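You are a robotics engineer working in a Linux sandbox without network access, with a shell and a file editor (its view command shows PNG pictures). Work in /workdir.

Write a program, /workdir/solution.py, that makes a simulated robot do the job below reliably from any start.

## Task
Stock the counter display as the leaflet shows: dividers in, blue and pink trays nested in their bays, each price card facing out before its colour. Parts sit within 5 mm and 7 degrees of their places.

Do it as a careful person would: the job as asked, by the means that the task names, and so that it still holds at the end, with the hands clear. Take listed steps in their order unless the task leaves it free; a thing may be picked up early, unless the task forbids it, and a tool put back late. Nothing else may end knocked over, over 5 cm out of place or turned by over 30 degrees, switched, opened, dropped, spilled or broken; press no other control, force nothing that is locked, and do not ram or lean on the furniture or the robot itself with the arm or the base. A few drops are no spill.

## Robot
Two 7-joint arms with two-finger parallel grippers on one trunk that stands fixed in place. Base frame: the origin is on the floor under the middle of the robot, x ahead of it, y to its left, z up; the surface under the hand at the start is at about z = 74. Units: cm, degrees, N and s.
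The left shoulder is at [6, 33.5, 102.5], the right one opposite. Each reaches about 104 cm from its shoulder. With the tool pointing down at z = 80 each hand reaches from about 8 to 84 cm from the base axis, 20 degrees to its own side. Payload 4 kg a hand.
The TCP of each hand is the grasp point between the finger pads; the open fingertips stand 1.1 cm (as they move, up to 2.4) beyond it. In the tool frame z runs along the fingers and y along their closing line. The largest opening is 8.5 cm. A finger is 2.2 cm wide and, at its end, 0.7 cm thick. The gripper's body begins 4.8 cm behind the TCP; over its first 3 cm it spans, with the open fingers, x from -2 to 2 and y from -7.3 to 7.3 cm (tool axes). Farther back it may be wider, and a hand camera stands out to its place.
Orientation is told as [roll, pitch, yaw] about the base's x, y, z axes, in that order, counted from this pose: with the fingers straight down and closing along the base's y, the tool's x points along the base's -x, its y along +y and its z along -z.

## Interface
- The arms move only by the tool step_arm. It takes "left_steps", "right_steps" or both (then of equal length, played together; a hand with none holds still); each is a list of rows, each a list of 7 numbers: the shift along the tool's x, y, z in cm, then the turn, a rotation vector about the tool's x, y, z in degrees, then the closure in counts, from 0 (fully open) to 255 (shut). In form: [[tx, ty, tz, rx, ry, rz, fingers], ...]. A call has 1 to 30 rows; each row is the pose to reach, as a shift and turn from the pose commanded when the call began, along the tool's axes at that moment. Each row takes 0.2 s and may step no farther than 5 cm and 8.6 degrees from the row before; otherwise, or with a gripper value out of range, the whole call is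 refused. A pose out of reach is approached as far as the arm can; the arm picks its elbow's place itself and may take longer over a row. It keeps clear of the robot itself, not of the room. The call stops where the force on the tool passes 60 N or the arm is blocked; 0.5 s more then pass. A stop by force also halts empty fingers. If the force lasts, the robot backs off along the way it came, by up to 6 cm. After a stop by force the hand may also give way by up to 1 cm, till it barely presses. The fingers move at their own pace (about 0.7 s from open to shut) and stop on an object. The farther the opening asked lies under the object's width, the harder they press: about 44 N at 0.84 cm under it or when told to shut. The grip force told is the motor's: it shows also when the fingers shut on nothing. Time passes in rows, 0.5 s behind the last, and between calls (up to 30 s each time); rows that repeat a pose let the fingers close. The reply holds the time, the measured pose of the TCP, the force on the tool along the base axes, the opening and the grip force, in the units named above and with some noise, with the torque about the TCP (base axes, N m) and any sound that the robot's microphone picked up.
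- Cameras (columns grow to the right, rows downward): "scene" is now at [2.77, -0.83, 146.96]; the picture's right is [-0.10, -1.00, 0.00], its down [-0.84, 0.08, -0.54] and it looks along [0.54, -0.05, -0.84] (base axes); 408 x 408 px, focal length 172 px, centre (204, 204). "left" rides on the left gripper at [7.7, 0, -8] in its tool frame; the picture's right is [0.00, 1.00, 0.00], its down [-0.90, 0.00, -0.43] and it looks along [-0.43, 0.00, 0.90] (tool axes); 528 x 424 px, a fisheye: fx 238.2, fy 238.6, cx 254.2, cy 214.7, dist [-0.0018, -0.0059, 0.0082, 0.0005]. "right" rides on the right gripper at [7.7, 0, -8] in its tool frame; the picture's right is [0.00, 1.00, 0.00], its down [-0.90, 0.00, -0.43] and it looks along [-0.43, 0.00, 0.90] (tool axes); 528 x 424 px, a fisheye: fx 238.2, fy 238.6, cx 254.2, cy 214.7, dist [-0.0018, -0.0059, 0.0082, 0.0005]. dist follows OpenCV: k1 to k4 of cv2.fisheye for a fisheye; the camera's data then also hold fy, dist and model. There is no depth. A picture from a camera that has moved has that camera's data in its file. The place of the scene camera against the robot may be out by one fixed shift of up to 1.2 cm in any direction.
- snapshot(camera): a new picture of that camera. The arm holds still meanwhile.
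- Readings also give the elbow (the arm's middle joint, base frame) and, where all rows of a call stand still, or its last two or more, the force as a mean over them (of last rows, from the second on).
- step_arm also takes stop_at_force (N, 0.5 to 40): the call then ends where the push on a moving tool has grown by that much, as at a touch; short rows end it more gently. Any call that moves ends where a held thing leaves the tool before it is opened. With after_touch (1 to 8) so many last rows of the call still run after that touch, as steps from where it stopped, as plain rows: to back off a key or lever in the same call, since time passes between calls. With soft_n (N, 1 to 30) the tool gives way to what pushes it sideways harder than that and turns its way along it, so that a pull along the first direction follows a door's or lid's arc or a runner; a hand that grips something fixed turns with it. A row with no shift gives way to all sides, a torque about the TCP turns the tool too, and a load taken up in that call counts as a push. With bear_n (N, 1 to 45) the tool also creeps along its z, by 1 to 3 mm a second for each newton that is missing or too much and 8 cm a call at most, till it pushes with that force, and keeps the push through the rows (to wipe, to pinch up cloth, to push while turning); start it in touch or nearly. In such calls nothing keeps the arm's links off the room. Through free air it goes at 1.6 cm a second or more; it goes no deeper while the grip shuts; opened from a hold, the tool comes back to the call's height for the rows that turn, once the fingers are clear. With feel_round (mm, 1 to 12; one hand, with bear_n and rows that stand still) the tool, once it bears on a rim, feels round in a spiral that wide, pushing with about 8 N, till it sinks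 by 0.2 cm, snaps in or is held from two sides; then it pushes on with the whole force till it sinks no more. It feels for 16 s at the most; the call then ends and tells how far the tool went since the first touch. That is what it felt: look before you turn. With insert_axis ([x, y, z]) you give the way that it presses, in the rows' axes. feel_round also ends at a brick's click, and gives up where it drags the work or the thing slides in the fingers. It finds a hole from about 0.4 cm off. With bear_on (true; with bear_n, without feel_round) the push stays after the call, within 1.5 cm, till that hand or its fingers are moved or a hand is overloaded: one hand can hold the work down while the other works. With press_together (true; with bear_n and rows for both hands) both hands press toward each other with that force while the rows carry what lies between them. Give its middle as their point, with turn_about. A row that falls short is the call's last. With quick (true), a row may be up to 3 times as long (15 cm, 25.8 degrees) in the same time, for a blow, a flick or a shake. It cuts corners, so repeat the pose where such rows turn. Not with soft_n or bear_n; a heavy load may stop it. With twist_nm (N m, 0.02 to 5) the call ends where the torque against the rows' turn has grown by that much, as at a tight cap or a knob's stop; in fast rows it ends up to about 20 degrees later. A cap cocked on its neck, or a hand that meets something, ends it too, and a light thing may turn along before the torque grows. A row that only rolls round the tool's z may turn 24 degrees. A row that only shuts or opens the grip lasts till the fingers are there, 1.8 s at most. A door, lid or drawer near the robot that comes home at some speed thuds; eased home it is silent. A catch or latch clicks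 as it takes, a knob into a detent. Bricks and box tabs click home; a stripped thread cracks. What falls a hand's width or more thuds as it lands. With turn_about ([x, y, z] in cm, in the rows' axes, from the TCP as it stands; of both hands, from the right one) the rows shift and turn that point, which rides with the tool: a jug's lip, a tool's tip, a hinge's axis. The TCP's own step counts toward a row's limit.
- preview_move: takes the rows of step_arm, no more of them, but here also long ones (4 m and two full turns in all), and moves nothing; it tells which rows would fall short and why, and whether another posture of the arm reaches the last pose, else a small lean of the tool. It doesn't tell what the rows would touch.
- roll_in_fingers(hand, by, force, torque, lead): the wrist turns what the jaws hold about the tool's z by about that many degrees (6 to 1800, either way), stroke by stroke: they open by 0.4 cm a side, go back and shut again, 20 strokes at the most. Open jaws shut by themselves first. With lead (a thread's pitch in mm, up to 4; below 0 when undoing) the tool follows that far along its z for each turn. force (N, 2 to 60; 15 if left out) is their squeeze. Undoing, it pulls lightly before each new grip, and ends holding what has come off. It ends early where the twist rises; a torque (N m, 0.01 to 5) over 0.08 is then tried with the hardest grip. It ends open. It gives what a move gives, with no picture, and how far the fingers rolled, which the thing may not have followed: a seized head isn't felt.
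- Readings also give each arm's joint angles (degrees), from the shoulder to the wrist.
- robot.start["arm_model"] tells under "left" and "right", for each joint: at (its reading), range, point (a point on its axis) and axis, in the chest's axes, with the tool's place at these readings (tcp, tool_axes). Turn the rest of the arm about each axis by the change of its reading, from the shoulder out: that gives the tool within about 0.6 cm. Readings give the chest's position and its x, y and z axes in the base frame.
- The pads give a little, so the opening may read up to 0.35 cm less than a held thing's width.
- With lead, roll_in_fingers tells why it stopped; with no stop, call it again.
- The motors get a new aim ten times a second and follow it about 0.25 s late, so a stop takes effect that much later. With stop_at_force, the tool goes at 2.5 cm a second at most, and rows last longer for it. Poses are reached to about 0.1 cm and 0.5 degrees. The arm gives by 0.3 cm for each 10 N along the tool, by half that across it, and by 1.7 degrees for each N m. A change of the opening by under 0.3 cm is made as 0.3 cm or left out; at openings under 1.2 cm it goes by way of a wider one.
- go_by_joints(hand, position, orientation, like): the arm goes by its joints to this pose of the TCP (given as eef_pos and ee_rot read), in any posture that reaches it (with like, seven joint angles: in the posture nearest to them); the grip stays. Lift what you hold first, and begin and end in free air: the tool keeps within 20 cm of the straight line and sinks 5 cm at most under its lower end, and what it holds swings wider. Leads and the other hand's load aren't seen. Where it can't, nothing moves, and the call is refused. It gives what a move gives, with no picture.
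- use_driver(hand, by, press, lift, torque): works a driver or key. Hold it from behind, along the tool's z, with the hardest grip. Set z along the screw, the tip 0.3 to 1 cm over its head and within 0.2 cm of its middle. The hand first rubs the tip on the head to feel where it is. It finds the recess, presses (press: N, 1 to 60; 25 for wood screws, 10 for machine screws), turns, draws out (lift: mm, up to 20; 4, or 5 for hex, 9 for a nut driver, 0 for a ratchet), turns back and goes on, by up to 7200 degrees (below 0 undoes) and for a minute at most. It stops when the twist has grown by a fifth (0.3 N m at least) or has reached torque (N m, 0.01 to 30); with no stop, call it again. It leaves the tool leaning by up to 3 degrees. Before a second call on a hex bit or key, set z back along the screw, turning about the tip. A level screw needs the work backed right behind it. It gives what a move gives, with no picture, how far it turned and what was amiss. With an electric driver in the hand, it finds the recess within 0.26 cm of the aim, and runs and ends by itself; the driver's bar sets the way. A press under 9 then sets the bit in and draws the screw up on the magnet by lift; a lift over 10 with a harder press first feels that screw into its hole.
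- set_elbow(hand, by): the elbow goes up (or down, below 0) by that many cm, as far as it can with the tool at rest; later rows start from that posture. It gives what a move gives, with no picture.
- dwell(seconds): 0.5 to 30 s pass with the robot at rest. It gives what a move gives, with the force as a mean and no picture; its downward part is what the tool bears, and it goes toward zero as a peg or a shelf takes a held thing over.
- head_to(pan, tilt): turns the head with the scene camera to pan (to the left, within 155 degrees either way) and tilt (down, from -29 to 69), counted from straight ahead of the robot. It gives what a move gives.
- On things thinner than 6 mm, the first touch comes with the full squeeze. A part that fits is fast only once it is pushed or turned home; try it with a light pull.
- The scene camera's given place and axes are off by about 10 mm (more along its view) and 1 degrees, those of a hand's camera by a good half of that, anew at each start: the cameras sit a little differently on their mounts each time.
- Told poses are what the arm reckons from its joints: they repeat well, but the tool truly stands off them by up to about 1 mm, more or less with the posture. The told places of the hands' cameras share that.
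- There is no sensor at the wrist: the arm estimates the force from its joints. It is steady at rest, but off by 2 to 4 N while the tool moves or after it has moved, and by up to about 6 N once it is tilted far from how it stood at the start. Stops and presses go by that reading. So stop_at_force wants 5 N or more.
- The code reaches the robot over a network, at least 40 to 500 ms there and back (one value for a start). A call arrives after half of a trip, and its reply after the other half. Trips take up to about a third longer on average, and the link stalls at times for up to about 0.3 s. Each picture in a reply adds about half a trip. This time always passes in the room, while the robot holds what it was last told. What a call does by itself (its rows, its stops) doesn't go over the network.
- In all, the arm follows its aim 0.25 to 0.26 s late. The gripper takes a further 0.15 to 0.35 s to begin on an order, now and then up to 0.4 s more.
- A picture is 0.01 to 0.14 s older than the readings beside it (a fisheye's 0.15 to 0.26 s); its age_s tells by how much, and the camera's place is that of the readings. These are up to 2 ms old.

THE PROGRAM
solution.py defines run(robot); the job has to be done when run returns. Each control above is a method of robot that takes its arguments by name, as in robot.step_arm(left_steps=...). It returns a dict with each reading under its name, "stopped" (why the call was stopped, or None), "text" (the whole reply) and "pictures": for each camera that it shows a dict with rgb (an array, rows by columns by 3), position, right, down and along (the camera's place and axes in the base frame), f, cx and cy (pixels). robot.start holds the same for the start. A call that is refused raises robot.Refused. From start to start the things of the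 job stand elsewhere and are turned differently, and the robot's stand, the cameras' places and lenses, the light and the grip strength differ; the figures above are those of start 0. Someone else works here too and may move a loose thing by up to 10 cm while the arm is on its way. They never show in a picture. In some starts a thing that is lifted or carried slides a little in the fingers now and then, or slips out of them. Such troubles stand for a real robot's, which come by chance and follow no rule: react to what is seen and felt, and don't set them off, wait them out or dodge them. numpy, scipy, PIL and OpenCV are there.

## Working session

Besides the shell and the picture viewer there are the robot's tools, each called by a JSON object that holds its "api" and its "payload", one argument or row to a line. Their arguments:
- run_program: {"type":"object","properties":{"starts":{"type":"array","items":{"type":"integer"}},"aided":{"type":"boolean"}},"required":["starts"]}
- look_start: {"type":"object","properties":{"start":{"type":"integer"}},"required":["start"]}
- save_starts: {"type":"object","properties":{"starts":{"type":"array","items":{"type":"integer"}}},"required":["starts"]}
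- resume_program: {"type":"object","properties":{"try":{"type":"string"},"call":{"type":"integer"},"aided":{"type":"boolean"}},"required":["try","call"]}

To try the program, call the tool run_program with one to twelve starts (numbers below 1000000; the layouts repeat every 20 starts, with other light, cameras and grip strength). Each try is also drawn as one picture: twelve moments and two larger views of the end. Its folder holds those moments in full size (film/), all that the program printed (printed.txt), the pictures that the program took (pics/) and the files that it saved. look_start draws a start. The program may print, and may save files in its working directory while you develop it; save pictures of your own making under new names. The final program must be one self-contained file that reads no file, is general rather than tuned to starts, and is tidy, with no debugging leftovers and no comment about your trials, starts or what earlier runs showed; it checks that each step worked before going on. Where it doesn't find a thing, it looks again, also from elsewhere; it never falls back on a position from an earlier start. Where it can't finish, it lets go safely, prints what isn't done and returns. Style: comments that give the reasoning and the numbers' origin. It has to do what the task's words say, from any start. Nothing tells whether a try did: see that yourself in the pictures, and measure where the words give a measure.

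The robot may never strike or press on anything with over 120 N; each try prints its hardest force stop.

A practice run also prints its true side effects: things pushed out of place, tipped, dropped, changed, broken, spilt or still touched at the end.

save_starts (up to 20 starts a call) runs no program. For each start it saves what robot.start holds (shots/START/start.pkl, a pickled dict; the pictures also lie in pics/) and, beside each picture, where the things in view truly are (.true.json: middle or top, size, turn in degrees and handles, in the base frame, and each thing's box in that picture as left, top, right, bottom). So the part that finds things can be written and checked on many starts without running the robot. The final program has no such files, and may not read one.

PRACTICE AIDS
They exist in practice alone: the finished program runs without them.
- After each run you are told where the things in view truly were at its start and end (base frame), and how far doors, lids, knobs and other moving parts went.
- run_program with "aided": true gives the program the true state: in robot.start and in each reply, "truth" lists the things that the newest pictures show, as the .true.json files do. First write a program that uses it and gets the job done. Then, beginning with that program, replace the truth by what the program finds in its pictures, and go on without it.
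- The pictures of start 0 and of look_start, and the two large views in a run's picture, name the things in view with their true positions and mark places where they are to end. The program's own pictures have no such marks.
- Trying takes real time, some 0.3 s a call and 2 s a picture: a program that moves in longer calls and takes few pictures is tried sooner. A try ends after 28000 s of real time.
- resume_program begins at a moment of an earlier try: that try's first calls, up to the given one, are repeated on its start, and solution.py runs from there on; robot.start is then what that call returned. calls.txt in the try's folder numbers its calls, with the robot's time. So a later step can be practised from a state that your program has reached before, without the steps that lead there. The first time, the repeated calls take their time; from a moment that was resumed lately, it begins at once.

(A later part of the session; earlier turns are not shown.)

```bash
cd /workdir && cat src/e_arm.py src/f_room.py
```

```text
# ---------------------------------------------------------------- arms

class Trouble(Exception):
    """A step did not go as planned."""


class NoWay(Trouble):
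    """No path to a pose is both clear and within reach; nothing has moved."""


# The hand camera's told place in the tool frame; it looks 25.5 degrees toward the fingers.
CAMERA = pose((7.7, 0, -8)) @ pose(turn=(0, -25.5, 0)) @ pose(turn=(0, 0, 90))
UPPER_ARM, FOREARM, WRIST = 42.1, 31.4, 31.0       # link lengths from the arm model; WRIST is joint 6 to the TCP
SPAN = UPPER_ARM + FOREARM                         # shoulder to wrist of the straight arm


def tool_pose(xyz, yaw, lean=0.0):
    """Tool pose with the fingers down, turned by yaw, then leant so that the camera looks farther ahead."""
    return flat(*xyz, yaw) @ pose(turn=(0, -lean, 0)) @ DOWN


def aimed(target, distance, yaw, lean):
    """Tool pose that puts the target on the camera's axis at this distance."""
    T = tool_pose((0, 0, 0), yaw, lean)
    return shifted(T, np.asarray(target) - apply(T @ CAMERA, (0, 0, distance)))


def yaw_and_tilt(T):
    """Splits the tool's orientation into a turn about the vertical and a tilt in the turned axes."""
    axis = np.cross([0, 0, -1], T[:3, 2])
    tilt = unit(axis) * np.degrees(np.arctan2(norm(axis), -T[2, 2]))
    yaw = heading(pose(turn=-tilt) @ T @ DOWN)
    return yaw, apply(flat(0, 0, 0, -yaw), tilt)


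def line(start, goal, step=3.5, turn_step=8.0, spin=0, bow=(0, 0, 0)):
    """Rows from one pose to another, eased at both ends. A held thing that is level at both ends stays level.

    `spin` adds a full turn about the vertical and `bow` bends the line by that much at its middle.
    """
    (yaw0, tilt0), (yaw1, tilt1) = yaw_and_tilt(start), yaw_and_tilt(goal)
    turn, shift = wrap(yaw1 - yaw0) + spin, goal[:3, 3] - start[:3, 3]
    steps = max((norm(shift) + 4 * norm(bow)) / step, (abs(turn) + norm(tilt1 - tilt0)) / turn_step, 0.1)
    t = np.linspace(0, 1, 1 + int(np.ceil(1.3 * steps)))[1:, None]
    t -= 0.28 * np.sin(2 * np.pi * t) / (2 * np.pi)
    path = np.tile(np.eye(4), (len(t), 1, 1))
    path[:, :3, 3] = start[:3, 3] + t * shift + 4 * t * (1 - t) * bow
    path[:, :3, :3] = (Rotation.from_rotvec((yaw0 + t * turn) * [0, 0, 1], degrees=True)
                       * Rotation.from_rotvec(tilt0 + t * (tilt1 - tilt0), degrees=True)).as_matrix()
    return path @ DOWN


def hand_spheres(opening):
    """Rows of x, y, z and radius that cover the hand in the tool frame, from the fingertips up to the wrist."""
    inner, tip = opening / 2, np.interp(opening, (0, 4, 8.5), (2.4, 2.2, 1.1))
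    finger = [(x, inner + r, tip - back, r) for x in (-0.7, 0.7) for back, r in ((0.35, 0.4), (1.3, 0.65), (2.8, 0.65))]
    side = np.array([*finger, (0, inner + 2.1, tip - 4.9, 1.3), (0, 5.6, -6.6, 1.5), (5, 2.5, -15.5, 3)])
    middle = [(8.3, 0, -9.7, 2.4), (-4.2, 0, -9.9, 2.8), (0, 0, -9, 4), *((0, 0, -z, 4.8) for z in (14, 20, 26, WRIST))]
    return np.vstack([side, side * [1, -1, 1, 1], middle])


class Arm:
    def __init__(self, robot, name):
        self.robot, self.name = robot, name
        self.side = 1 if name == "left" else -1
        self.shoulder = np.array([6.0, 33.5 * self.side, 102.5])
        self.mount = np.eye(4)      # the camera's true place against its told one
        self.asked = 8.5            # the opening sent with each row
        self.read(robot.start)
        self.sent = self.tool       # the pose last commanded, which the rows count from

    def read(self, reply):
        self.tool = pose(reply[self.name + "_eef_pos"])
        self.tool[:3, :3] = Rotation.from_euler("xyz", reply[self.name + "_ee_rot"], degrees=True).as_matrix()
        self.tool = self.tool @ DOWN
        self.opening = reply[self.name + "_opening"]
        self.force = np.array(reply[self.name + "_contact_force"])
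        self.joints = np.array(reply[self.name + "_joint angles"])
        self.reply = reply

    def posture(self, poses):
        """Wrist, elbow and joints 6 and 7 for these tool poses. As a rule the arm keeps its elbow as high as it goes."""
        wrist = poses[:, :3, 3] - WRIST * poses[:, :3, 2]
        span = norm(wrist - self.shoulder, axis=1, keepdims=True)
        along = (wrist - self.shoulder) / span
        rise = np.arccos(np.clip((span ** 2 + UPPER_ARM ** 2 - FOREARM ** 2) / (2 * UPPER_ARM * span), -1, 1))
        elbow = self.shoulder + UPPER_ARM * (np.cos(rise) * along + np.sin(rise) * unit([0, 0, 1] - along[:, 2:] * along))
        x, y, z = np.einsum("nij,ni->jn", poses[:, :3, :3], wrist - elbow)
        return wrist, elbow, np.degrees(np.arctan2(np.hypot(x, y), z)), np.degrees(np.arctan2(-self.side * y, x))

    def strain(self, poses, joint7=None):
        """A cost that grows as a path nears the arm's limits; infinite if it is surely out of reach.

        Joint 4 folds to 145 degrees (a span of 25 cm). Joint 6 ends at 117 degrees, and near 0 the wrist flips.
        Joint 7 ends at 175 degrees either way, where the arm has to swing its elbow; `joint7` is its first reading.
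        """
        wrist, _, bend, twist = self.posture(np.asarray(poses))
        span, twist = norm(wrist - self.shoulder, axis=1), np.unwrap(twist, period=360)
        twist += 0 if joint7 is None else joint7 - twist[0]
        spare = np.array([SPAN - span.max(), span.min() - 25, (118 - bend.max()) / 5])
        if spare.min() < 0:
            return np.inf
        return (2 / (spare + 0.05)).sum() + max(0, 25 - bend.min()) / 8 + max(0, abs(twist).max() - 145) / 15

    def rows(self, poses):
        closure = np.interp(self.asked, (0, 0.8, 1.9, 5.2, 8.5), (255, 230, 200, 100, 0))       # as measured
        return {self.name + "_steps": [[*map(float, six(inv(self.sent) @ T)), float(closure)] for T in poses]}

    def reaches(self, poses):
        """Asks the robot whether the arm would get through these poses, from where it is now."""
        try:
            return "every row is in reach" in self.robot.preview_move(**self.rows(poses))["text"]
        except self.robot.Refused:
            return False

    def drawn_in(self, T, slack=1.7):
        """T, moved toward the shoulder on its level if it is out of reach."""
        out = T[:3, 3] - WRIST * T[:3, 2] - self.shoulder
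        excess = max(0.0, norm(out[:2]) - np.sqrt((SPAN - slack) ** 2 - out[2] ** 2))
        return shifted(T, -excess * unit(out * [1, 1, 0]))

    def spheres(self, poses, opening):
        """Centres (poses x spheres x 3) and radii of spheres that cover the hand and the forearm."""
        hand = hand_spheres(opening)
        wrist, elbow = self.posture(poses)[:2]
        forearm = wrist[:, None] + np.linspace(0.2, 1, 5)[:, None] * (elbow - wrist)[:, None]
        return np.hstack([carried(poses, hand[:, :3]), forearm]), np.r_[hand[:, 3], [5.5] * 5]

    def play(self, poses, hold=0, **options):
        """Runs through tool poses, 30 to a call. False if the arm was stopped or fell short."""
        poses = [*poses, *[poses[-1]] * hold]
        for first in range(0, len(poses), 30):
            batch = poses[first:first + 30]
            try:
                reply = self.robot.step_arm(**self.rows(batch), **options)
            except self.robot.Refused as refusal:
                raise Trouble("a move was refused: %s" % refusal)
            self.read(reply)
            if reply["stopped"] or "out of reach" in reply["text"]:
                self.sent = self.tool
                return False
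            # The pose reached scatters by 0.7 mm and 0.3 degrees about the commanded one, so small misses count in part.
            miss = six(inv(batch[-1]) @ self.tool)
            self.sent = batch[-1] @ pose(0.3 * miss[:3], 0.3 * miss[3:]) if norm(miss[:3]) < 0.25 else self.tool
        return True

    def move(self, goal, step=3.5, hold=0, **options):
        return self.play(line(self.sent, goal, step), hold, **options)

    def grip(self, opening):
        self.asked = opening
        self.play([self.sent], hold=3)

    def holds(self):
        """The fingers read 0.17 cm on a card, 0.26 on a divider, 0.4 on a tray's rim and 0 on nothing."""
        return self.asked == 0 and 0.07 < self.opening < 0.8

    def gripper(self):
        return Body(gripper_shape(self.opening), self.tool)

    def look(self):
        view = View(self.robot.snapshot(camera=self.name)["pictures"][self.name], self)
        view.hiding = [self.gripper()]
        return view


# ---------------------------------------------------------------- paths that keep clear

class Way:
    """A path up to a height, across and down again."""

    def __init__(self, arm, start, goal, height, spin, bow):
        above = [arm.drawn_in(raised(T, height - T[2, 3])) if height > T[2, 3] else T for T in (start, goal)]
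        self.legs = [(start, above[0], 0, (0, 0, 0))] * (above[0] is not start) + [(*above, spin, bow)]
        self.legs += [(above[1], goal, 0, (0, 0, 0))] * (above[1] is not goal)

    def poses(self, pace=1.0):
        """At pace 1 the rows are 3.5 cm and 8 degrees long, a little within what step_arm allows."""
        return [T for a, b, spin, bow in self.legs for T in line(a, b, 3.5 * pace, 8 * pace, spin, bow)]

    def sketch(self):
        """Few and long rows, for a preview."""
        return self.poses(7)


class Room:
    """The two arms and the things known to be on the table."""

    def __init__(self, robot):
        self.arms = [Arm(robot, "left"), Arm(robot, "right")]
        self.table = 74.0           # refined once the display has been measured
        self.bodies = []

    def other(self, arm):
        return self.arms[arm is self.arms[0]]

    def gaps(self, points, radii, ignore=(), table=True):
        """For each pose's spheres, the least distance to the table and the things on it."""
        gap = points[..., 2] - (self.table if table else -np.inf)
        for body in self.bodies:
            if body not in ignore:
                local = apply(inv(body.T), points)
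                for hull in body.shape.hulls:
                    gap = np.minimum(gap, (local @ hull.planes[:, :3].T + hull.planes[:, 3]).max(-1))
        return (gap - radii).min(1)

    def hand_gaps(self, arm, poses, opening, ignore=()):
        return self.gaps(*arm.spheres(np.asarray(poses), opening), ignore)

    def arm_gaps(self, arm, poses, other_pose):
        """For each pose, the distance between the two arms, less 2 cm for elbows that swing."""
        points, radii = arm.spheres(np.asarray(poses), 3.0)
        others, other_radii = self.other(arm).spheres(other_pose[None], 8.5)
        return (norm(points[:, :, None] - others[0], axis=-1) - radii[:, None] - other_radii).min((1, 2)) - 2

    def ways(self, arm, start, goal, joint7=None, load=None, grasp=None):
        """Ways that keep 2 cm from everything (less only close to tight ends), the plainest first.

        `grasp` is the pose of the tool in the frame of the load.
        """
        opening, held = (max(arm.asked, 2.0), []) if load is None else (0.5, [load])

        def room_at(poses):
            gaps = np.minimum(self.hand_gaps(arm, poses, opening, held), self.arm_gaps(arm, poses, self.other(arm).tool))
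            for body in held:
                gaps = np.minimum(gaps, self.gaps(carried(poses @ inv(grasp), body.shape.outline), 0, held))
            return gaps

        ends, low = room_at(np.array([start, goal])), min(start[2, 3], goal[2, 3])
        turn = wrap(yaw_and_tilt(goal)[0] - yaw_and_tilt(start)[0])
        for bow in ((0, 0, 0), (-10, 0, 0), (10, 0, 0), (0, 12 * arm.side, 0), (-20, 0, 0)):
            found = []
            # The lowest clear way and a high one are offered: height changes how the wrist winds.
            for spin, rises in itertools.product((0, 360, -360), ((0, 2, 4, 6, 9, 13), (18, 24, 30))):
                for rise in rises if abs(turn + spin) < 400 else ():
                    way = Way(arm, start, goal, low + rise, spin, bow)
                    fine = np.array(way.poses(0.6))
                    strain = arm.strain([start, *fine], joint7)
                    near = [gap - 0.2 + 0.4 * norm(fine[:, :3, 3] - T[:3, 3], axis=1) for gap, T in zip(ends, (start, goal))]
                    if strain < np.inf and (room_at(fine) > np.minimum(2.0, np.minimum(*near))).all():
                        found.append((strain + len(fine) / 15 + rise / 6, way))
                        break
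            yield from (way for _, way in sorted(found, key=lambda entry: entry[0]))

    def way_to(self, arm, goal, load=None, grasp=None):
        """The first clear way from here that the arm can follow."""
        for way in itertools.islice(self.ways(arm, arm.sent, goal, arm.joints[6], load, grasp), 12):
            if arm.reaches(way.sketch()):
                return way
        raise NoWay("no clear way for the %s hand" % arm.name)

    def travel(self, arm, goal, load=None):
        """Moves along a clear way and rests for two rows, since a picture is up to 0.26 s old."""
        grasp = None if load is None else inv(load.T) @ arm.tool
        done = arm.play(self.way_to(arm, goal, load, grasp).poses(), hold=2)
        if load is not None:
            load.T = arm.tool @ inv(grasp)
        if not done:
            raise Trouble("the %s hand did not get through" % arm.name)
```

```bash
cd /workdir && cat src/g_parts.py src/h_survey.py
```

```text
# ---------------------------------------------------------------- the three kinds of parts

class Grasp:
    """The tool's pose in a part's frame. `give` is how the part yields as the fingers shut; dear grasps come last."""

    def __init__(self, tool, opening, cost, give=np.eye(4)):
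        self.tool, self.opening, self.cost, self.give = tool, opening, cost, give

    def on(self, T):
        return T @ self.give @ self.tool


class Kind:
    """What a kind of part looks like and how it is handled.

    patches     what the search by colour looks for
    stands      height of its origin over the table as it waits
    play        how far it may stand from where it was last seen (3 x cm, 3 x degrees, in its own axes)
    opening     of the fingers, to let go
    mouth       how far over its seat it enters what guides it
    """


class Divider(Kind):
    name, opening, mouth, stands = "divider", 1.8, RAIL - DECK, 0.0
    turns, yaws, play = (0, 180), range(0, 180, 3), (0.8, 0.4, 0.04, 0.2, 0.1, 2)

    def __init__(self):
        self.shape, self.patches = divider_shape(), [("grey", 4.7, 9, 0.3), ("grey", 0.2, 7.5, 0.9)]
        # By its faces, 3 cm deep.
        self.grasps = [Grasp(flat(0, 0, 0, side) @ tool_pose((shift, 0, 4.4), 0, lean), 1.8, abs(shift) / 3 + abs(lean) / 15)
                       for side in (0, 180) for shift in (0, -3, 3, -6, 6) for lean in (0, -15, 15, -30, 30)]


class Tray(Kind):
    opening, mouth, stands = 2.0, 5.0, 0.0
    turns, yaws, play = (0, 180), range(0, 180, 4), (0.6, 0.6, 0.04, 0.2, 0.2, 3)

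    def __init__(self, tint):
        self.name, self.shape, self.patches = tint + " tray", tray_shape(tint), [(tint, 3.6, 7.7, 5.2)]
        # By the middle of a wall, along its slope, 1.6 cm deep. The bays seldom leave room beside the long walls.
        walls = [flat(0, 0, 0, turn) @ pose((-half, 0, 3.55), (0, -28, 0))
                 for turn, half in ((0, 7.65), (180, 7.65), (90, 5.15), (270, 5.15))]
        self.grasps = [Grasp(wall @ tool_pose((0, 0, 0.8), side, lean), 2.0, abs(lean) / 12 + 2 * (number > 1))
                       for number, wall in enumerate(walls) for side in (-90, 90) for lean in (0, -10, 10, -20, 20, -32, 32)]


class Card(Kind):
    opening, mouth, stands = 1.3, RAIL - CHANNEL_FLOOR, 0.8
    turns, yaws, play = (0,), range(0, 180, 6), (0.4, 0.5, 0.05, 0.3, 3, 3)

    def __init__(self, tint):
        self.name, self.shape, self.patches = tint + " card", card_shape(tint), [(tint, 5.0, 0.25, 2.8)]
        self.tint = tint
        # By its faces, 1.4 cm deep. Its slot lets it tip by some 8 degrees, which helps at the end of the reach.
        self.grasps = [Grasp(tool_pose((0, 0, 5.6), side, lean), 1.5 + abs(tip) / 12, abs(lean) / 15 + abs(tip) / 2,
                             pose((0, 0, 0.6), (0, tip, 0)) @ pose((0, 0, -0.6)))
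                       for side in (-90, 90) for lean in (0, -15, 15, -30, 30) for tip in (0, -4, 4, -7, 7, -10, 10, -13, 13)]


class Part(Body):
    def __init__(self, kind, T):
        super().__init__(kind.shape, T, kind.name)
        self.kind, self.place, self.failures = kind, None, []


class Place:
    """Where a part is to go, in the display's frame.

    `drop` is how far it may slide home by itself, where the fingers have no room to take it all the way.
    """

    def __init__(self, kind, seat, drop=0.3):
        self.kind, self.seat, self.drop = kind, seat, drop


def leaflet_steps():
    """The places in the leaflet's order: three dividers, blue and pink trays by turns (four and three), two cards."""
    divider, trays = Divider(), {tint: Tray(tint) for tint in BAYS}
    return [*(Place(divider, flat(0, y, DECK)) for y in SLOTS),
            *(Place(trays[tint], flat(0, BAYS[tint], DECK + k // 2 * NEST), 2.0 if k > 1 else 0.3)
              for k, tint in zip(range(7), itertools.cycle(BAYS))),
            *(Place(Card(tint), flat(CHANNEL_X, y, CHANNEL_FLOOR), 1.4) for tint, y in BAYS.items())]


# ---------------------------------------------------------------- looking at the table

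STEADY = [0.04] * 3 + [0.05] * 3        # scatter of a hand camera's pose from one posture to the next
OVERVIEWS = [((30, 16, 90), (55, 42, 35), (62, 30, 160), (32, 45, 180)),        # x, y and yaw for the left hand
             ((45, 10, 200), (68, 18, 120), (45, 55, 90), (28, 32, 40))]
BLOCK_PLAY = (0.4, 0.8, 0.03, 0.05, 0.05, 3)
HIGH = 108.0                            # the hands pass over everything here; the leaflet's top is at 100.5


def steady(views):
    return [Free(STEADY, [view]) for view in views]


class Survey(Room):
    """Finds the things and keeps track of them."""

    def __init__(self, robot):
        super().__init__(robot)
        self.places = leaflet_steps()
        self.kinds = list(dict.fromkeys(place.kind for place in self.places))
        self.cards = [kind for kind in self.kinds if isinstance(kind, Card)]
        self.display = None

    def parts(self, kind=None):
        return [body for body in self.bodies if isinstance(body, Part) and kind in (None, body.kind)]

    def missing(self, kind):
        return sum(place.kind is kind for place in self.places) - len(self.parts(kind))

    def look(self, arm):
        view = arm.look()
        view.hiding = [each.gripper() for each in self.arms]
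        return view

    def look_from(self, arm, poses):
        """Pictures from those of the poses that the arm has a clear way to."""
        views = []
        for T in poses:
            try:
                self.travel(arm, arm.drawn_in(T, 2.7))
                views.append(self.look(arm))
            except NoWay:
                continue
        return views

    def aside(self, arm):
        """Where an idle hand leaves the display and most of the table to the other one."""
        middle = self.display.T[1, 3] if self.display else 0.0
        return tool_pose((30, arm.side * max(44, 45 + arm.side * middle), HIGH), 120 * arm.side)

    def rest(self, arm):
        if norm(six(inv(self.aside(arm)) @ arm.tool)) > 2:
            self.travel(arm, self.aside(arm))

    def overview(self, stops):
        views = []
        for arm in self.arms:
            arm.asked = 8.5
            views += self.look_from(arm, [tool_pose((x, y * arm.side, HIGH), yaw * arm.side) for x, y, yaw in stops])
        return views

    def close_ups(self, point, distance=30, turns=(-75, 75, 180)):
        """Pictures of a spot from three sides, by the nearer hand."""
        arm = min(self.arms, key=lambda each: norm(point - each.shoulder))
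        self.rest(self.other(arm))
        arm.asked = 8.5
        outward = np.degrees(np.arctan2(*(point - arm.shoulder)[1::-1]))
        return self.look_from(arm, [aimed(point, distance, outward + turn, 0) for turn in turns])

    def calibrate(self, views, reaches):
        """Finds the display's pose and the true mounts of both hand cameras (up to 1.5 cm off) in one fit."""
        mounts = [Free([0.6] * 3 + [0.7] * 3, [view for view in views if view.arm is arm]) for arm in self.arms]
        for arm, mount in zip(self.arms, mounts):
            mount.value = six(arm.mount)
        stand = Free((1.5, 1.5, 0.1, 0.01, 0.01, 4), [self.display])
        stand.value[2] = self.display.T[2, 3] - self.table
        fit(views, [self.display], [], [*mounts, stand, *steady(views)], reaches)
        for arm, mount in zip(self.arms, mounts):
            arm.mount = pose(mount.value[:3], mount.value[3:])
        for view in views:
            view.T = view.told @ view.arm.mount
        return agreement(views, self.display, [])[0] > 0.55

    def find_display(self):
        """Finds the display from above, then pictures it from all sides for the calibration. Returns all views."""
        views = []
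        for stops in OVERVIEWS:
            views += self.overview(stops)
            for _, T in candidates(views, [("grey", DECK, 9.8, 14.5)], self.table, range(-88, 89, 4))[:1]:
                self.display = Body(DISPLAY, T, "display")
                if self.calibrate(views, (12, 6, 3)):
                    self.bodies = [self.display, Body(WALLS, self.display.T, "walls")]
            if self.bodies:
                break
        else:
            raise Trouble("the display was not found")
        # Turning about the fingers shows the camera's offset across them, a leaning view the offset along them.
        x, y, z = self.display.T[:3, 3]
        for arm in self.arms:
            views += self.look_from(arm, [aimed((x - 3, y, z + 3), 34, 270 * arm.side, 33),
                                          *(tool_pose((x - 2, y, z + 18), yaw * arm.side) for yaw in (290, 200, 110, 20))])
            self.rest(arm)
        if not self.calibrate(views, (8, 4, 3)):
            raise Trouble("the cameras could not be calibrated")
        self.table = self.display.T[2, 3]
        return views

    def find_fixtures(self, views):
        """The leaflet and the carton stand behind the display; they only have to be kept clear of."""
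        behind, yaws = ((self.display.T[0, 3] + 12, TABLE_AREA[0][1]), TABLE_AREA[1]), range(-20, 21, 2)
        for _, T in candidates(views, [("any", 0.3, 4, 21)], self.table, yaws, behind, ((0, 1), (0, -1), (-1, 0)))[:1]:
            leaflet = Body(LEAFLET, T, "leaflet")
            fit(views, [leaflet], self.bodies, [Free((1, 1, 0.01, 0.01, 0.01, 3), [leaflet])], (8, 4))
            self.bodies.append(leaflet)
        top = [("any", 0.3, 7, 9.5), ("wood", 11, 7, 9.5)]
        for _, T in candidates(views, top, self.table, yaws[::2], behind, ((0, 1), (-1, 0)))[:1]:
            self.bodies.append(Body(CARTON, T, "carton"))

    def refit(self, body, views, play, reaches=(8, 4, 3)):
        """Fits one body to the views. Returns the share of its edges that they confirm."""
        fit(views, [body], self.bodies, [Free(play, [body]), *steady(views)], reaches)
        for view in views:
            view.T = view.told @ view.arm.mount
        return agreement(views, body, self.bodies)[0]

    def vacant(self, point):
        return self.gaps(np.array([[point]]), 0)[0] > 0

    def faces_out(self, card, views):
        """Whether the card is the right way round: its back has its tint all over, its face only at the top."""
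        tinted = []
        for side in (-1, 1):
            points = apply(card.T, [(0.1 * side, y, z) for y in (-2, -1, 0, 1, 2) for z in (2.0, 2.4, 2.8)])
            facing = [view for view in views if side * unit(view.T[:3, 3] - points[7]) @ card.T[:3, 0] > 0.1]
            tinted.append(tint_map(facing, card.kind.tint, points[None]).mean() if facing else 0.2)
        return tinted[0] < tinted[1]

    def find(self, kind, views, area=TABLE_AREA):
        """Adds the parts of this kind that the views show and that are not known yet."""
        for _, T in candidates(views, kind.patches, self.table, kind.yaws, area)[:8]:
            part = Part(kind, raised(T, kind.stands))
            if self.missing(kind) and self.vacant(apply(part.T, (0, 0, 3))):
                near = sorted(views, key=lambda view: norm(view.T[:3, 3] - T[:3, 3]))[:8]
                share = self.refit(part, near, kind.play)
                if isinstance(kind, Card) and not self.faces_out(part, near):
                    part.T = part.T @ flat(0, 0, 0, 180)
                    share = self.refit(part, near, kind.play)
                if share > 0.45:
                    self.bodies.append(part)

    def find_cards(self, views):
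        """The cards are too small to be found from high up, so their wooden block is sought and pictured closely."""
        self.bodies = [body for body in self.bodies if body.shape is not BLOCK]
        spots = [T for _, T in candidates(views, [("wood", 2, 3.8, 3.8)], self.table, range(-45, 45, 6))]
        for T in [T for T in spots if self.vacant(apply(T, (0, 0, 1)))][:3]:
            close = self.close_ups(apply(T, (0, 0, 3)), 25)
            for kind in self.cards:
                self.find(kind, close, [(c - 8, c + 8) for c in T[:2, 3]])
            cards = [card for kind in self.cards for card in self.parts(kind) if not card.place]
            if cards:
                blocks = [Body(BLOCK, flat(*cards[0].T[:2, 3], self.table, heading(cards[0].T)) @ flat(slot, 0, 0), "block")
                          for slot in (-2.5, 2.5)]
                self.bodies.append(max(blocks, key=lambda block: self.refit(block, close, BLOCK_PLAY, (6, 3))))
                for card in cards:
                    self.refit(card, close, card.kind.play, (4, 3))
                return

    def find_all(self, views):
        """Looks for every part that is not known, and again from other places if some are still missing."""
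        for stops in (None, *OVERVIEWS[::-1]):
            if stops and any(self.missing(kind) for kind in self.kinds):
                views = self.overview(stops)
            for kind in self.kinds:
                if kind not in self.cards and self.missing(kind):
                    self.find(kind, views)
            if any(self.missing(kind) for kind in self.cards):
                self.find_cards(views)

    def review(self, point):
        """Looks a spot over after a surprise: forgets what is no longer there and finds it again."""
        views = self.close_ups(np.array([*point[:2], self.table + 3]), 34)
        for part in self.parts():
            if not part.place and norm(part.T[:2, 3] - point[:2]) < 18 and self.refit(part, views, part.kind.play) < 0.45:
                self.bodies.remove(part)
        self.find_all(views)
```

```bash
cd /workdir && cat src/i_plan.py src/j_job.py src/z_run.py tail_dev.py; ls runs
```

```text
# ---------------------------------------------------------------- choosing what to take, and how

CARRY = 7.0                 # a carried part passes this far over the table: 2 cm over any loose thing
BACK = pose((0, 0, -7))     # from a grasp to where the fingers are clear and the camera sees the part


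class Move:
    """A part to be brought to a place by an arm. `goal` is the tool's pose there."""

    def __init__(self, part, place, arm, grasp, goal, cost):
        self.part, self.place, self.arm, self.grasp, self.goal, self.cost = part, place, arm, grasp, goal, cost


class Planner(Survey):

    def loose(self, kind=None):
        return [part for part in self.parts(kind) if not part.place]

    def lifted(self, T):
        return T @ pose((0, 0, max(CARRY - (T[2, 3] - self.table), 3.0)))

    def staged(self, place, goal):
        """Where the hand stops to have its part measured: a divider's place is only 1.5 mm from the header."""
        return shifted(goal, self.display.T[:3, :3] @ (-2.5, 0, max(place.kind.mouth + 2, CARRY - place.seat[2, 3])))

    def release_height(self, move, tool):
        """How far over `tool` the fingers have to stay to keep 1 mm from the things round the seat as they open."""
        heights = np.arange(0, move.place.drop + 0.05, 0.1)
        poses = [raised(tool, height) for height in heights]
        gaps = [self.hand_gaps(move.arm, poses, opening, [move.part]) for opening in (0.3, 0.9, move.part.kind.opening)]
        clear = np.min(gaps, 0) > 0.1
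        return heights[clear.argmax()] if clear.any() else None

    def effort(self, arm, poses):
        if self.arm_gaps(arm, poses, self.aside(self.other(arm))).min() < 1:
            return np.inf
        return arm.strain(poses) + norm(poses[0][:3, 3] - arm.shoulder) / 40

    def takings(self, part, T):
        """(arm, grasp, cost) for each way to take the part at pose T; room and reach to spare make it cheap."""
        for arm, grasp in itertools.product(self.arms, part.kind.grasps):
            at = grasp.on(T)
            cost = grasp.cost + self.effort(arm, [at, at @ BACK, self.lifted(T @ grasp.give) @ grasp.tool])
            if cost < np.inf:
                gap = self.hand_gaps(arm, [at, *line(at, at @ BACK, 2)], grasp.opening, [part]).min()
                if gap > 0.15:
                    yield arm, grasp, cost + 2 / (gap + 0.3)

    def moves(self, part, place, takings):
        """The takings that also do at the place, cheapest first."""
        moves = []
        for (arm, grasp, cost), turn in itertools.product(takings, part.kind.turns):
            goal = self.display.T @ place.seat @ flat(0, 0, 0, turn) @ grasp.tool
            if place in self.places and goal[:3, 2] @ self.display.T[:3, 0] < -0.1:     # it would lean over the header
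                continue
            move = Move(part, place, arm, grasp, goal, cost + self.effort(arm, [goal, goal @ BACK, self.staged(place, goal)]))
            if move.cost < np.inf and self.release_height(move, goal) is not None:
                move.cost += 2 * part.failures.count((arm, grasp))
                moves.append(move)
        return sorted(moves, key=lambda move: move.cost)

    def workable(self, move):
        """Whether the arm can follow a clear way to the part and on to the place."""
        arm, part, grasp = move.arm, move.part, move.grasp
        self.rest(self.other(arm))
        arm.asked = grasp.opening
        at, lifted = grasp.on(part.T), self.lifted(part.T @ grasp.give) @ grasp.tool
        try:
            taking = [*self.way_to(arm, at @ BACK).sketch(), at, lifted]
        except NoWay:
            return False
        carries = self.ways(arm, lifted, self.staged(move.place, move.goal), None, part, grasp.tool)
        return arm.reaches(taking) and any(arm.reaches([*taking, *way.sketch(), move.goal, move.goal @ BACK])
                                           for way in itertools.islice(carries, 4))

    def free_spots(self, part):
        """Places on the table, 3 cm from everything else, where the part could be set down."""
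        spots = [flat(x, y, 0, yaw) for x in (-20, -12, -3, 6, 14) for y in range(-48, 49, 6) for yaw in (0, 45, 90, 135)]
        outlines = carried(self.display.T @ np.array(spots), part.shape.outline)
        inside = apply(inv(self.display.T), outlines)[..., 0].min(1) > TABLE_FRONT
        clear = self.gaps(outlines, 0, [part], table=False) > 3
        return [Place(part.kind, spot) for spot, good in zip(spots, inside & clear) if good]

    def shunts(self, part, place):
        """Moves of a part to spots from where it can be brought to the place, or, without a place, just out of the way."""
        takings, moves = list(self.takings(part, part.T)), []
        spots = self.free_spots(part) if takings else []
        for spot in spots[::1 + len(spots) // 25]:
            onward = self.moves(part, place, self.takings(part, self.display.T @ spot.seat)) if place else []
            for move in self.moves(part, spot, takings)[:2] if onward or not place else []:
                move.cost += onward[0].cost if place else 0
                moves.append(move)
        return sorted(moves, key=lambda move: move.cost)

    def options(self, place):
        """Moves toward filling the place: straight there, else by way of the table, else clearing a neighbour away."""
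        parts = self.loose(place.kind)
        direct = [move for part in parts for move in self.moves(part, place, self.takings(part, part.T))]
        yield from sorted(direct, key=lambda move: move.cost)[:30]
        if place.kind not in self.cards:
            for part in parts:
                yield from self.shunts(part, place)[:10]
        for other in self.loose():
            if other.kind not in self.cards and any(0 < norm(other.T[:3, 3] - part.T[:3, 3]) < 18 for part in parts):
                yield from self.shunts(other, None)[:10]

    def choose(self, place):
        for move in self.options(place):
            if self.workable(move):
                return move
        raise Trouble("no %s can be taken" % place.kind.name)


# ---------------------------------------------------------------- the job

SLIDE = (0.8, 0.05, 0.8, 1.5, 6, 0.7)       # how a pinched part may lie off its grasp, in tool axes
ATTEMPTS = 8


class Job(Planner):

    def __init__(self, robot):
        super().__init__(robot)
        self.arm = self.part = self.home = None     # the hand at work, its part, and where that was taken from

    def seat(self, place, part):
        """The part's pose in its place, the way round that is nearest to how it stands."""
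        seats = [self.display.T @ place.seat @ flat(0, 0, 0, turn) for turn in place.kind.turns]
        return max(seats, key=lambda T: T[:3, 0] @ part.T[:3, 0])

    def miss(self, part, goal):
        """How far the part is from a pose: cm at its middle, and degrees."""
        off, middle = inv(goal) @ part.T, part.shape.outline.mean(0)
        return norm(apply(off, middle) - middle), norm(six(off)[3:])

    def watch(self, helper, move):
        """Posts the free hand beside the place: the holding hand's camera sees a divider or card only edge-on."""
        target = apply(self.display.T @ move.place.seat, (0, 0, 4))
        helper.asked = 8.5
        turns = (50, 70, 35) if move.part.kind in self.cards else (85, 65, 105)
        for distance, turn, lean in itertools.product((30, 36, 44), turns, (33, 20)):
            T = helper.drawn_in(aimed(target, distance, heading(self.display.T) - turn * helper.side, lean), 2.7)
            if helper.strain([T]) < np.inf and self.arm_gaps(move.arm, [move.arm.tool, move.goal, move.goal @ BACK], T).min() > 2.5:
                try:
                    return self.travel(helper, T)
                except NoWay:
                    continue
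        raise NoWay("no post for the %s hand to watch from" % helper.name)

    def pick(self, grasp):
        """Looks at the part from just above, takes it and lifts it."""
        arm, part = self.arm, self.part
        self.travel(arm, grasp.on(part.T) @ BACK)
        if self.refit(part, [self.look(arm)], part.kind.play) < 0.45:
            raise Trouble("the %s is not where it was" % part.name)
        at = grasp.on(part.T)
        arm.move(at @ pose((0, 0, -4)))
        if not arm.move(at, 0.8, hold=1, stop_at_force=7):
            raise Trouble("the fingers met something over the " + part.name)
        arm.grip(0)
        if not arm.holds():
            raise Trouble("the fingers missed the " + part.name)
        self.home, part.T = part.T, arm.tool @ inv(grasp.tool)
        self.shift_part(self.lifted(part.T), 2.0)

    def shift_part(self, goal, step=1.0, **options):
        """Moves the held part straight to a pose. False if the arm was stopped."""
        arm, part = self.arm, self.part
        grasp = inv(part.T) @ arm.tool
        done = arm.move(goal @ grasp, step, hold=2, **options)
        part.T = arm.tool @ inv(grasp)
        if not arm.holds():
            raise Trouble("the %s slipped out of the fingers" % part.name)
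        return done

    def measure_held(self, helper):
        """Fits the held part and the display to the same pictures, so that the arm's own errors drop out."""
        arm, part = self.arm, self.part
        views = [self.look(each) for each in (arm, helper) if each]
        fixed = [self.display, *(each for each in self.parts() if each.place)]
        frames = [self.display.T] * len(fixed)
        unknowns = [Free(SLIDE, [part], [arm.tool]), Free((0.1, 0.1, 0.05, 0.02, 0.02, 0.15), fixed, frames),
                    *(Free([0.1] * 6, [view]) for view in views[1:])]
        fit(views, [part, self.display], self.bodies, unknowns, (14, 7, 4, 3))
        if agreement(views, part, self.bodies)[0] < 0.35:
            raise Trouble("the %s is not seen in the fingers" % part.name)

    def line_up(self, place, helper, height):
        """Holds the part at this height over its seat, correcting until the pictures show it there."""
        for _ in range(4):
            self.shift_part(raised(self.seat(place, self.part), height))
            self.measure_held(helper)
            shift, turn = self.miss(self.part, raised(self.seat(place, self.part), height))
            if shift < 0.4 and turn < 3:
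                return
        raise Trouble("the %s does not stay still in the fingers" % self.part.name)

    def insert(self, move, helper):
        """Brings the held part over its place, lines it up by sight and lowers it with a guard on the force."""
        arm, part, place = move.arm, move.part, move.place
        self.travel(arm, self.staged(place, move.goal), part)
        if not arm.holds():
            raise Trouble("the %s slipped out of the fingers" % part.name)
        if helper:
            self.watch(helper, move)
        self.measure_held(helper)
        for _ in range(3):
            self.line_up(place, helper, part.kind.mouth + 0.8)
            seat = self.seat(place, part)
            short = self.release_height(move, seat @ inv(part.T) @ arm.tool)
            if short is None:
                break
            self.shift_part(raised(seat, part.kind.mouth + 0.4))
            self.shift_part(raised(seat, short or -0.15), 0.35, stop_at_force=6)
            if part.T[2, 3] - seat[2, 3] < short + 0.4:
                return
        raise Trouble("the %s does not go into its place" % part.name)

    def let_go(self):
        self.arm.grip(self.part.kind.opening)
        self.arm.move(self.arm.sent @ BACK, 2.0, hold=2)

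    def carry_out(self, move):
        arm, part, place = move.arm, move.part, move.place
        self.arm, self.part = arm, part
        helper = self.other(arm) if place in self.places and not isinstance(place.kind, Tray) else None
        self.pick(move.grasp)
        self.insert(move, helper)
        self.let_go()
        part.T = self.seat(place, part)
        share = self.refit(part, [self.look(each) for each in (arm, helper) if each], (0.4, 0.4, 0.3, 3, 3, 3))
        shift, turn = self.miss(part, self.seat(place, part))
        if share < 0.4 or (place in self.places and (shift > 0.45 or turn > 6)):
            raise Trouble("the %s does not sit right" % part.name)
        part.place = place if place in self.places else None

    def free_hand(self):
        """Sets a held part down where it was taken from, and draws the fingers clear."""
        arm, part = self.arm, self.part
        if arm and arm.holds():
            self.shift_part(raised(part.T, max(0.0, self.table + CARRY - part.T[2, 3])))
            self.rest(self.other(arm))
            self.travel(arm, raised(self.home, CARRY) @ inv(part.T) @ arm.tool, part)
            self.shift_part(raised(self.home, 2))
            self.shift_part(raised(self.home, -0.3), 0.35, stop_at_force=6)
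            self.let_go()
        elif arm and arm.tool[2, 3] < self.table + 10:
            self.let_go()

    def stock(self, place):
        """Fills one place. After any trouble the table is looked over before the next attempt."""
        for _ in range(ATTEMPTS):
            move = self.arm = self.part = None
            try:
                move = self.choose(place)
                self.carry_out(move)
                if move.place is place:
                    return
                continue
            except Trouble as trouble:
                print("%s; looking again" % trouble)
            self.free_hand()
            if move:
                self.bodies.remove(move.part)
                self.review(move.part.T[:3, 3])
                for part in self.loose(move.part.kind):
                    part.failures.append((move.arm, move.grasp))
            else:
                self.find_all([])
        raise Trouble("no %s could be put in" % place.kind.name)


def run(robot):
    job = Job(robot)
    try:
        views = job.find_display()
        job.find_fixtures(views)
        job.find_all(views)
        for place in job.places:
            job.stock(place)
    except Trouble as trouble:
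        print("Stopping: %s" % trouble)
    for arm in job.arms:
        try:
            job.rest(arm)
        except Trouble as trouble:
            print(trouble)
    filled = [part.place for part in job.parts()]
    left = [place.kind.name for place in job.places if place not in filled]
    print("Not done: " + ", ".join(left) if left else "The display is stocked.")


# ---- development logging
import functools, time as _time, pickle as _pickle
np.set_printoptions(precision=2, suppress=True, linewidth=200)
_log = open("log.txt", "w"); _state = dict(calls=0, t=0, depth=0, truth=[])
def log(*a): print("%3d %5.0f " % (_state["calls"], _state["t"]) + "  " * _state["depth"], *a, file=_log, flush=True)
def _fmt(x):
    if isinstance(x, Body): return "%s%s" % (x.name, six(x.T))
    if isinstance(x, Arm): return x.name
    if isinstance(x, Place): return "place%s" % x.seat[:3, 3]
    if isinstance(x, Kind): return x.name
    if isinstance(x, np.ndarray): return str(six(x)[:3]) if x.shape == (4, 4) else str(x)
    if isinstance(x, (list, tuple)): return "[%d]" % len(x) if len(x) > 5 or any(isinstance(v, View) for v in x) else "(" + ", ".join(map(_fmt, x)) + ")"
    if isinstance(x, float): return "%.2f" % x
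    return str(x)
def _wrap(cls, name, after=None, before=False):
    f = getattr(cls, name)
    @functools.wraps(f)
    def g(self, *a, **k):
        if before: log(name, *map(_fmt, a))
        _state["depth"] += 1
        try: r = f(self, *a, **k)
        except Exception as e:
            _state["depth"] -= 1; log(name, "RAISED", repr(e)); raise
        _state["depth"] -= 1
        if after: after(self, r, *a, **k)
        return r
    setattr(cls, name, g)
class _Robot:
    def __init__(s, r): s._r = r; s.start = r.start; s.Refused = r.Refused
    def __getattr__(s, n):
        f = getattr(s._r, n)
        def g(**k):
            r = f(**k); _state["calls"] += 1; _state["t"] = r.get("time", _state["t"])
            if r.get("truth"): _state["truth"] = r["truth"]
            odd = [l for l in r["text"].split("\n") if any(w in l for w in ("sound", "heard", "thud", "reach", "short"))]
            if n == "preview_move": odd and log("  preview", r["text"][:130])
            elif r["stopped"] or odd: log("!!", (r["stopped"] or "")[:90], odd, "" if "as much as was asked" in (r["stopped"] or "") else r["text"].replace("\n", " | "))
            return r
        return g
def _true(body):
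    c = apply(body.T, (body.shape.outline.min(0) + body.shape.outline.max(0)) / 2)
    T = [t for t in _state["truth"] if body.name.split()[-1] in t["name"]]
    if not T: return ""
    t = min(T, key=lambda t: norm(c - t["centre"])); return "true-est %s yaw %s tilt %s" % (np.array(t["centre"]) - c, t["yaw"], t["tilt"])
_wrap(Survey, "refit", lambda s, r, b, v, *a: log("refit", _fmt(b), len(v), "share %.2f" % r, _true(b)))
_wrap(Survey, "calibrate", lambda s, r, *a: (log("calibrate", r, _fmt(s.display), [six(x.mount) for x in s.arms]), _pickle.dump((s.display.T, {x.name: x.mount for x in s.arms}), open("cal.pkl", "wb"))))
_wrap(Job, "choose", lambda s, r, *a: log("choose", _fmt((r.part, r.arm, r.part.kind.grasps.index(r.grasp), r.place, r.cost))))
_wrap(Job, "carry_out", lambda s, r, m: log("filled", np.array(s.miss(s.part, s.seat(m.place, s.part)))))
_wrap(Job, "workable", lambda s, r, m: r or log("not workable", m.arm.name, m.part.T[:2, 3], m.part.kind.grasps.index(m.grasp)))
_wrap(Job, "shift_part", lambda s, r, goal, *a, **k: log("shift", r, "off", six(inv(goal) @ s.part.T), "z %.2f" % (s.part.T[2, 3] - s.table), "F", s.arm.force, "open", s.arm.opening, "j", s.arm.joints[3:]))
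_wrap(Job, "free_hand", before=True); _wrap(Survey, "review", before=True); _wrap(Survey, "overview", before=True)
_wrap(Survey, "faces_out", lambda s, r, *a: log("faces_out", r))
_mh = Job.measure_held
def _measure(s, *a):
    arm, part = s.arm, s.part
    T0, D0 = part.T, s.display.T
    try: return _mh(s, *a)
    finally: log("held: slide", six(inv(arm.tool) @ part.T @ inv(T0) @ arm.tool), "display", six(inv(D0) @ s.display.T)[[0, 1, 2, 5]], "share %.2f" % _state["share"][0], _state["share"][1], _true(part))
Job.measure_held = _measure
_ag = agreement
def agreement(*a):
    _state["share"] = _ag(*a); return _state["share"]
_run = run
def run(robot):
    t = _time.process_time()
    try: _run(_Robot(robot))
    finally: log("cpu", _time.process_time() - t)
002_start1
003_start1
004_start1
005_start1
006_start1
007_start0
007_start13
007_start17
007_start19
008_start0
008_start13
008_start19
008_start7
008_start9
009_start1
010_start1
010_start2
010_start3
010_start4
011_start1
012_start1
012_start2
012_start3
012_start4
```

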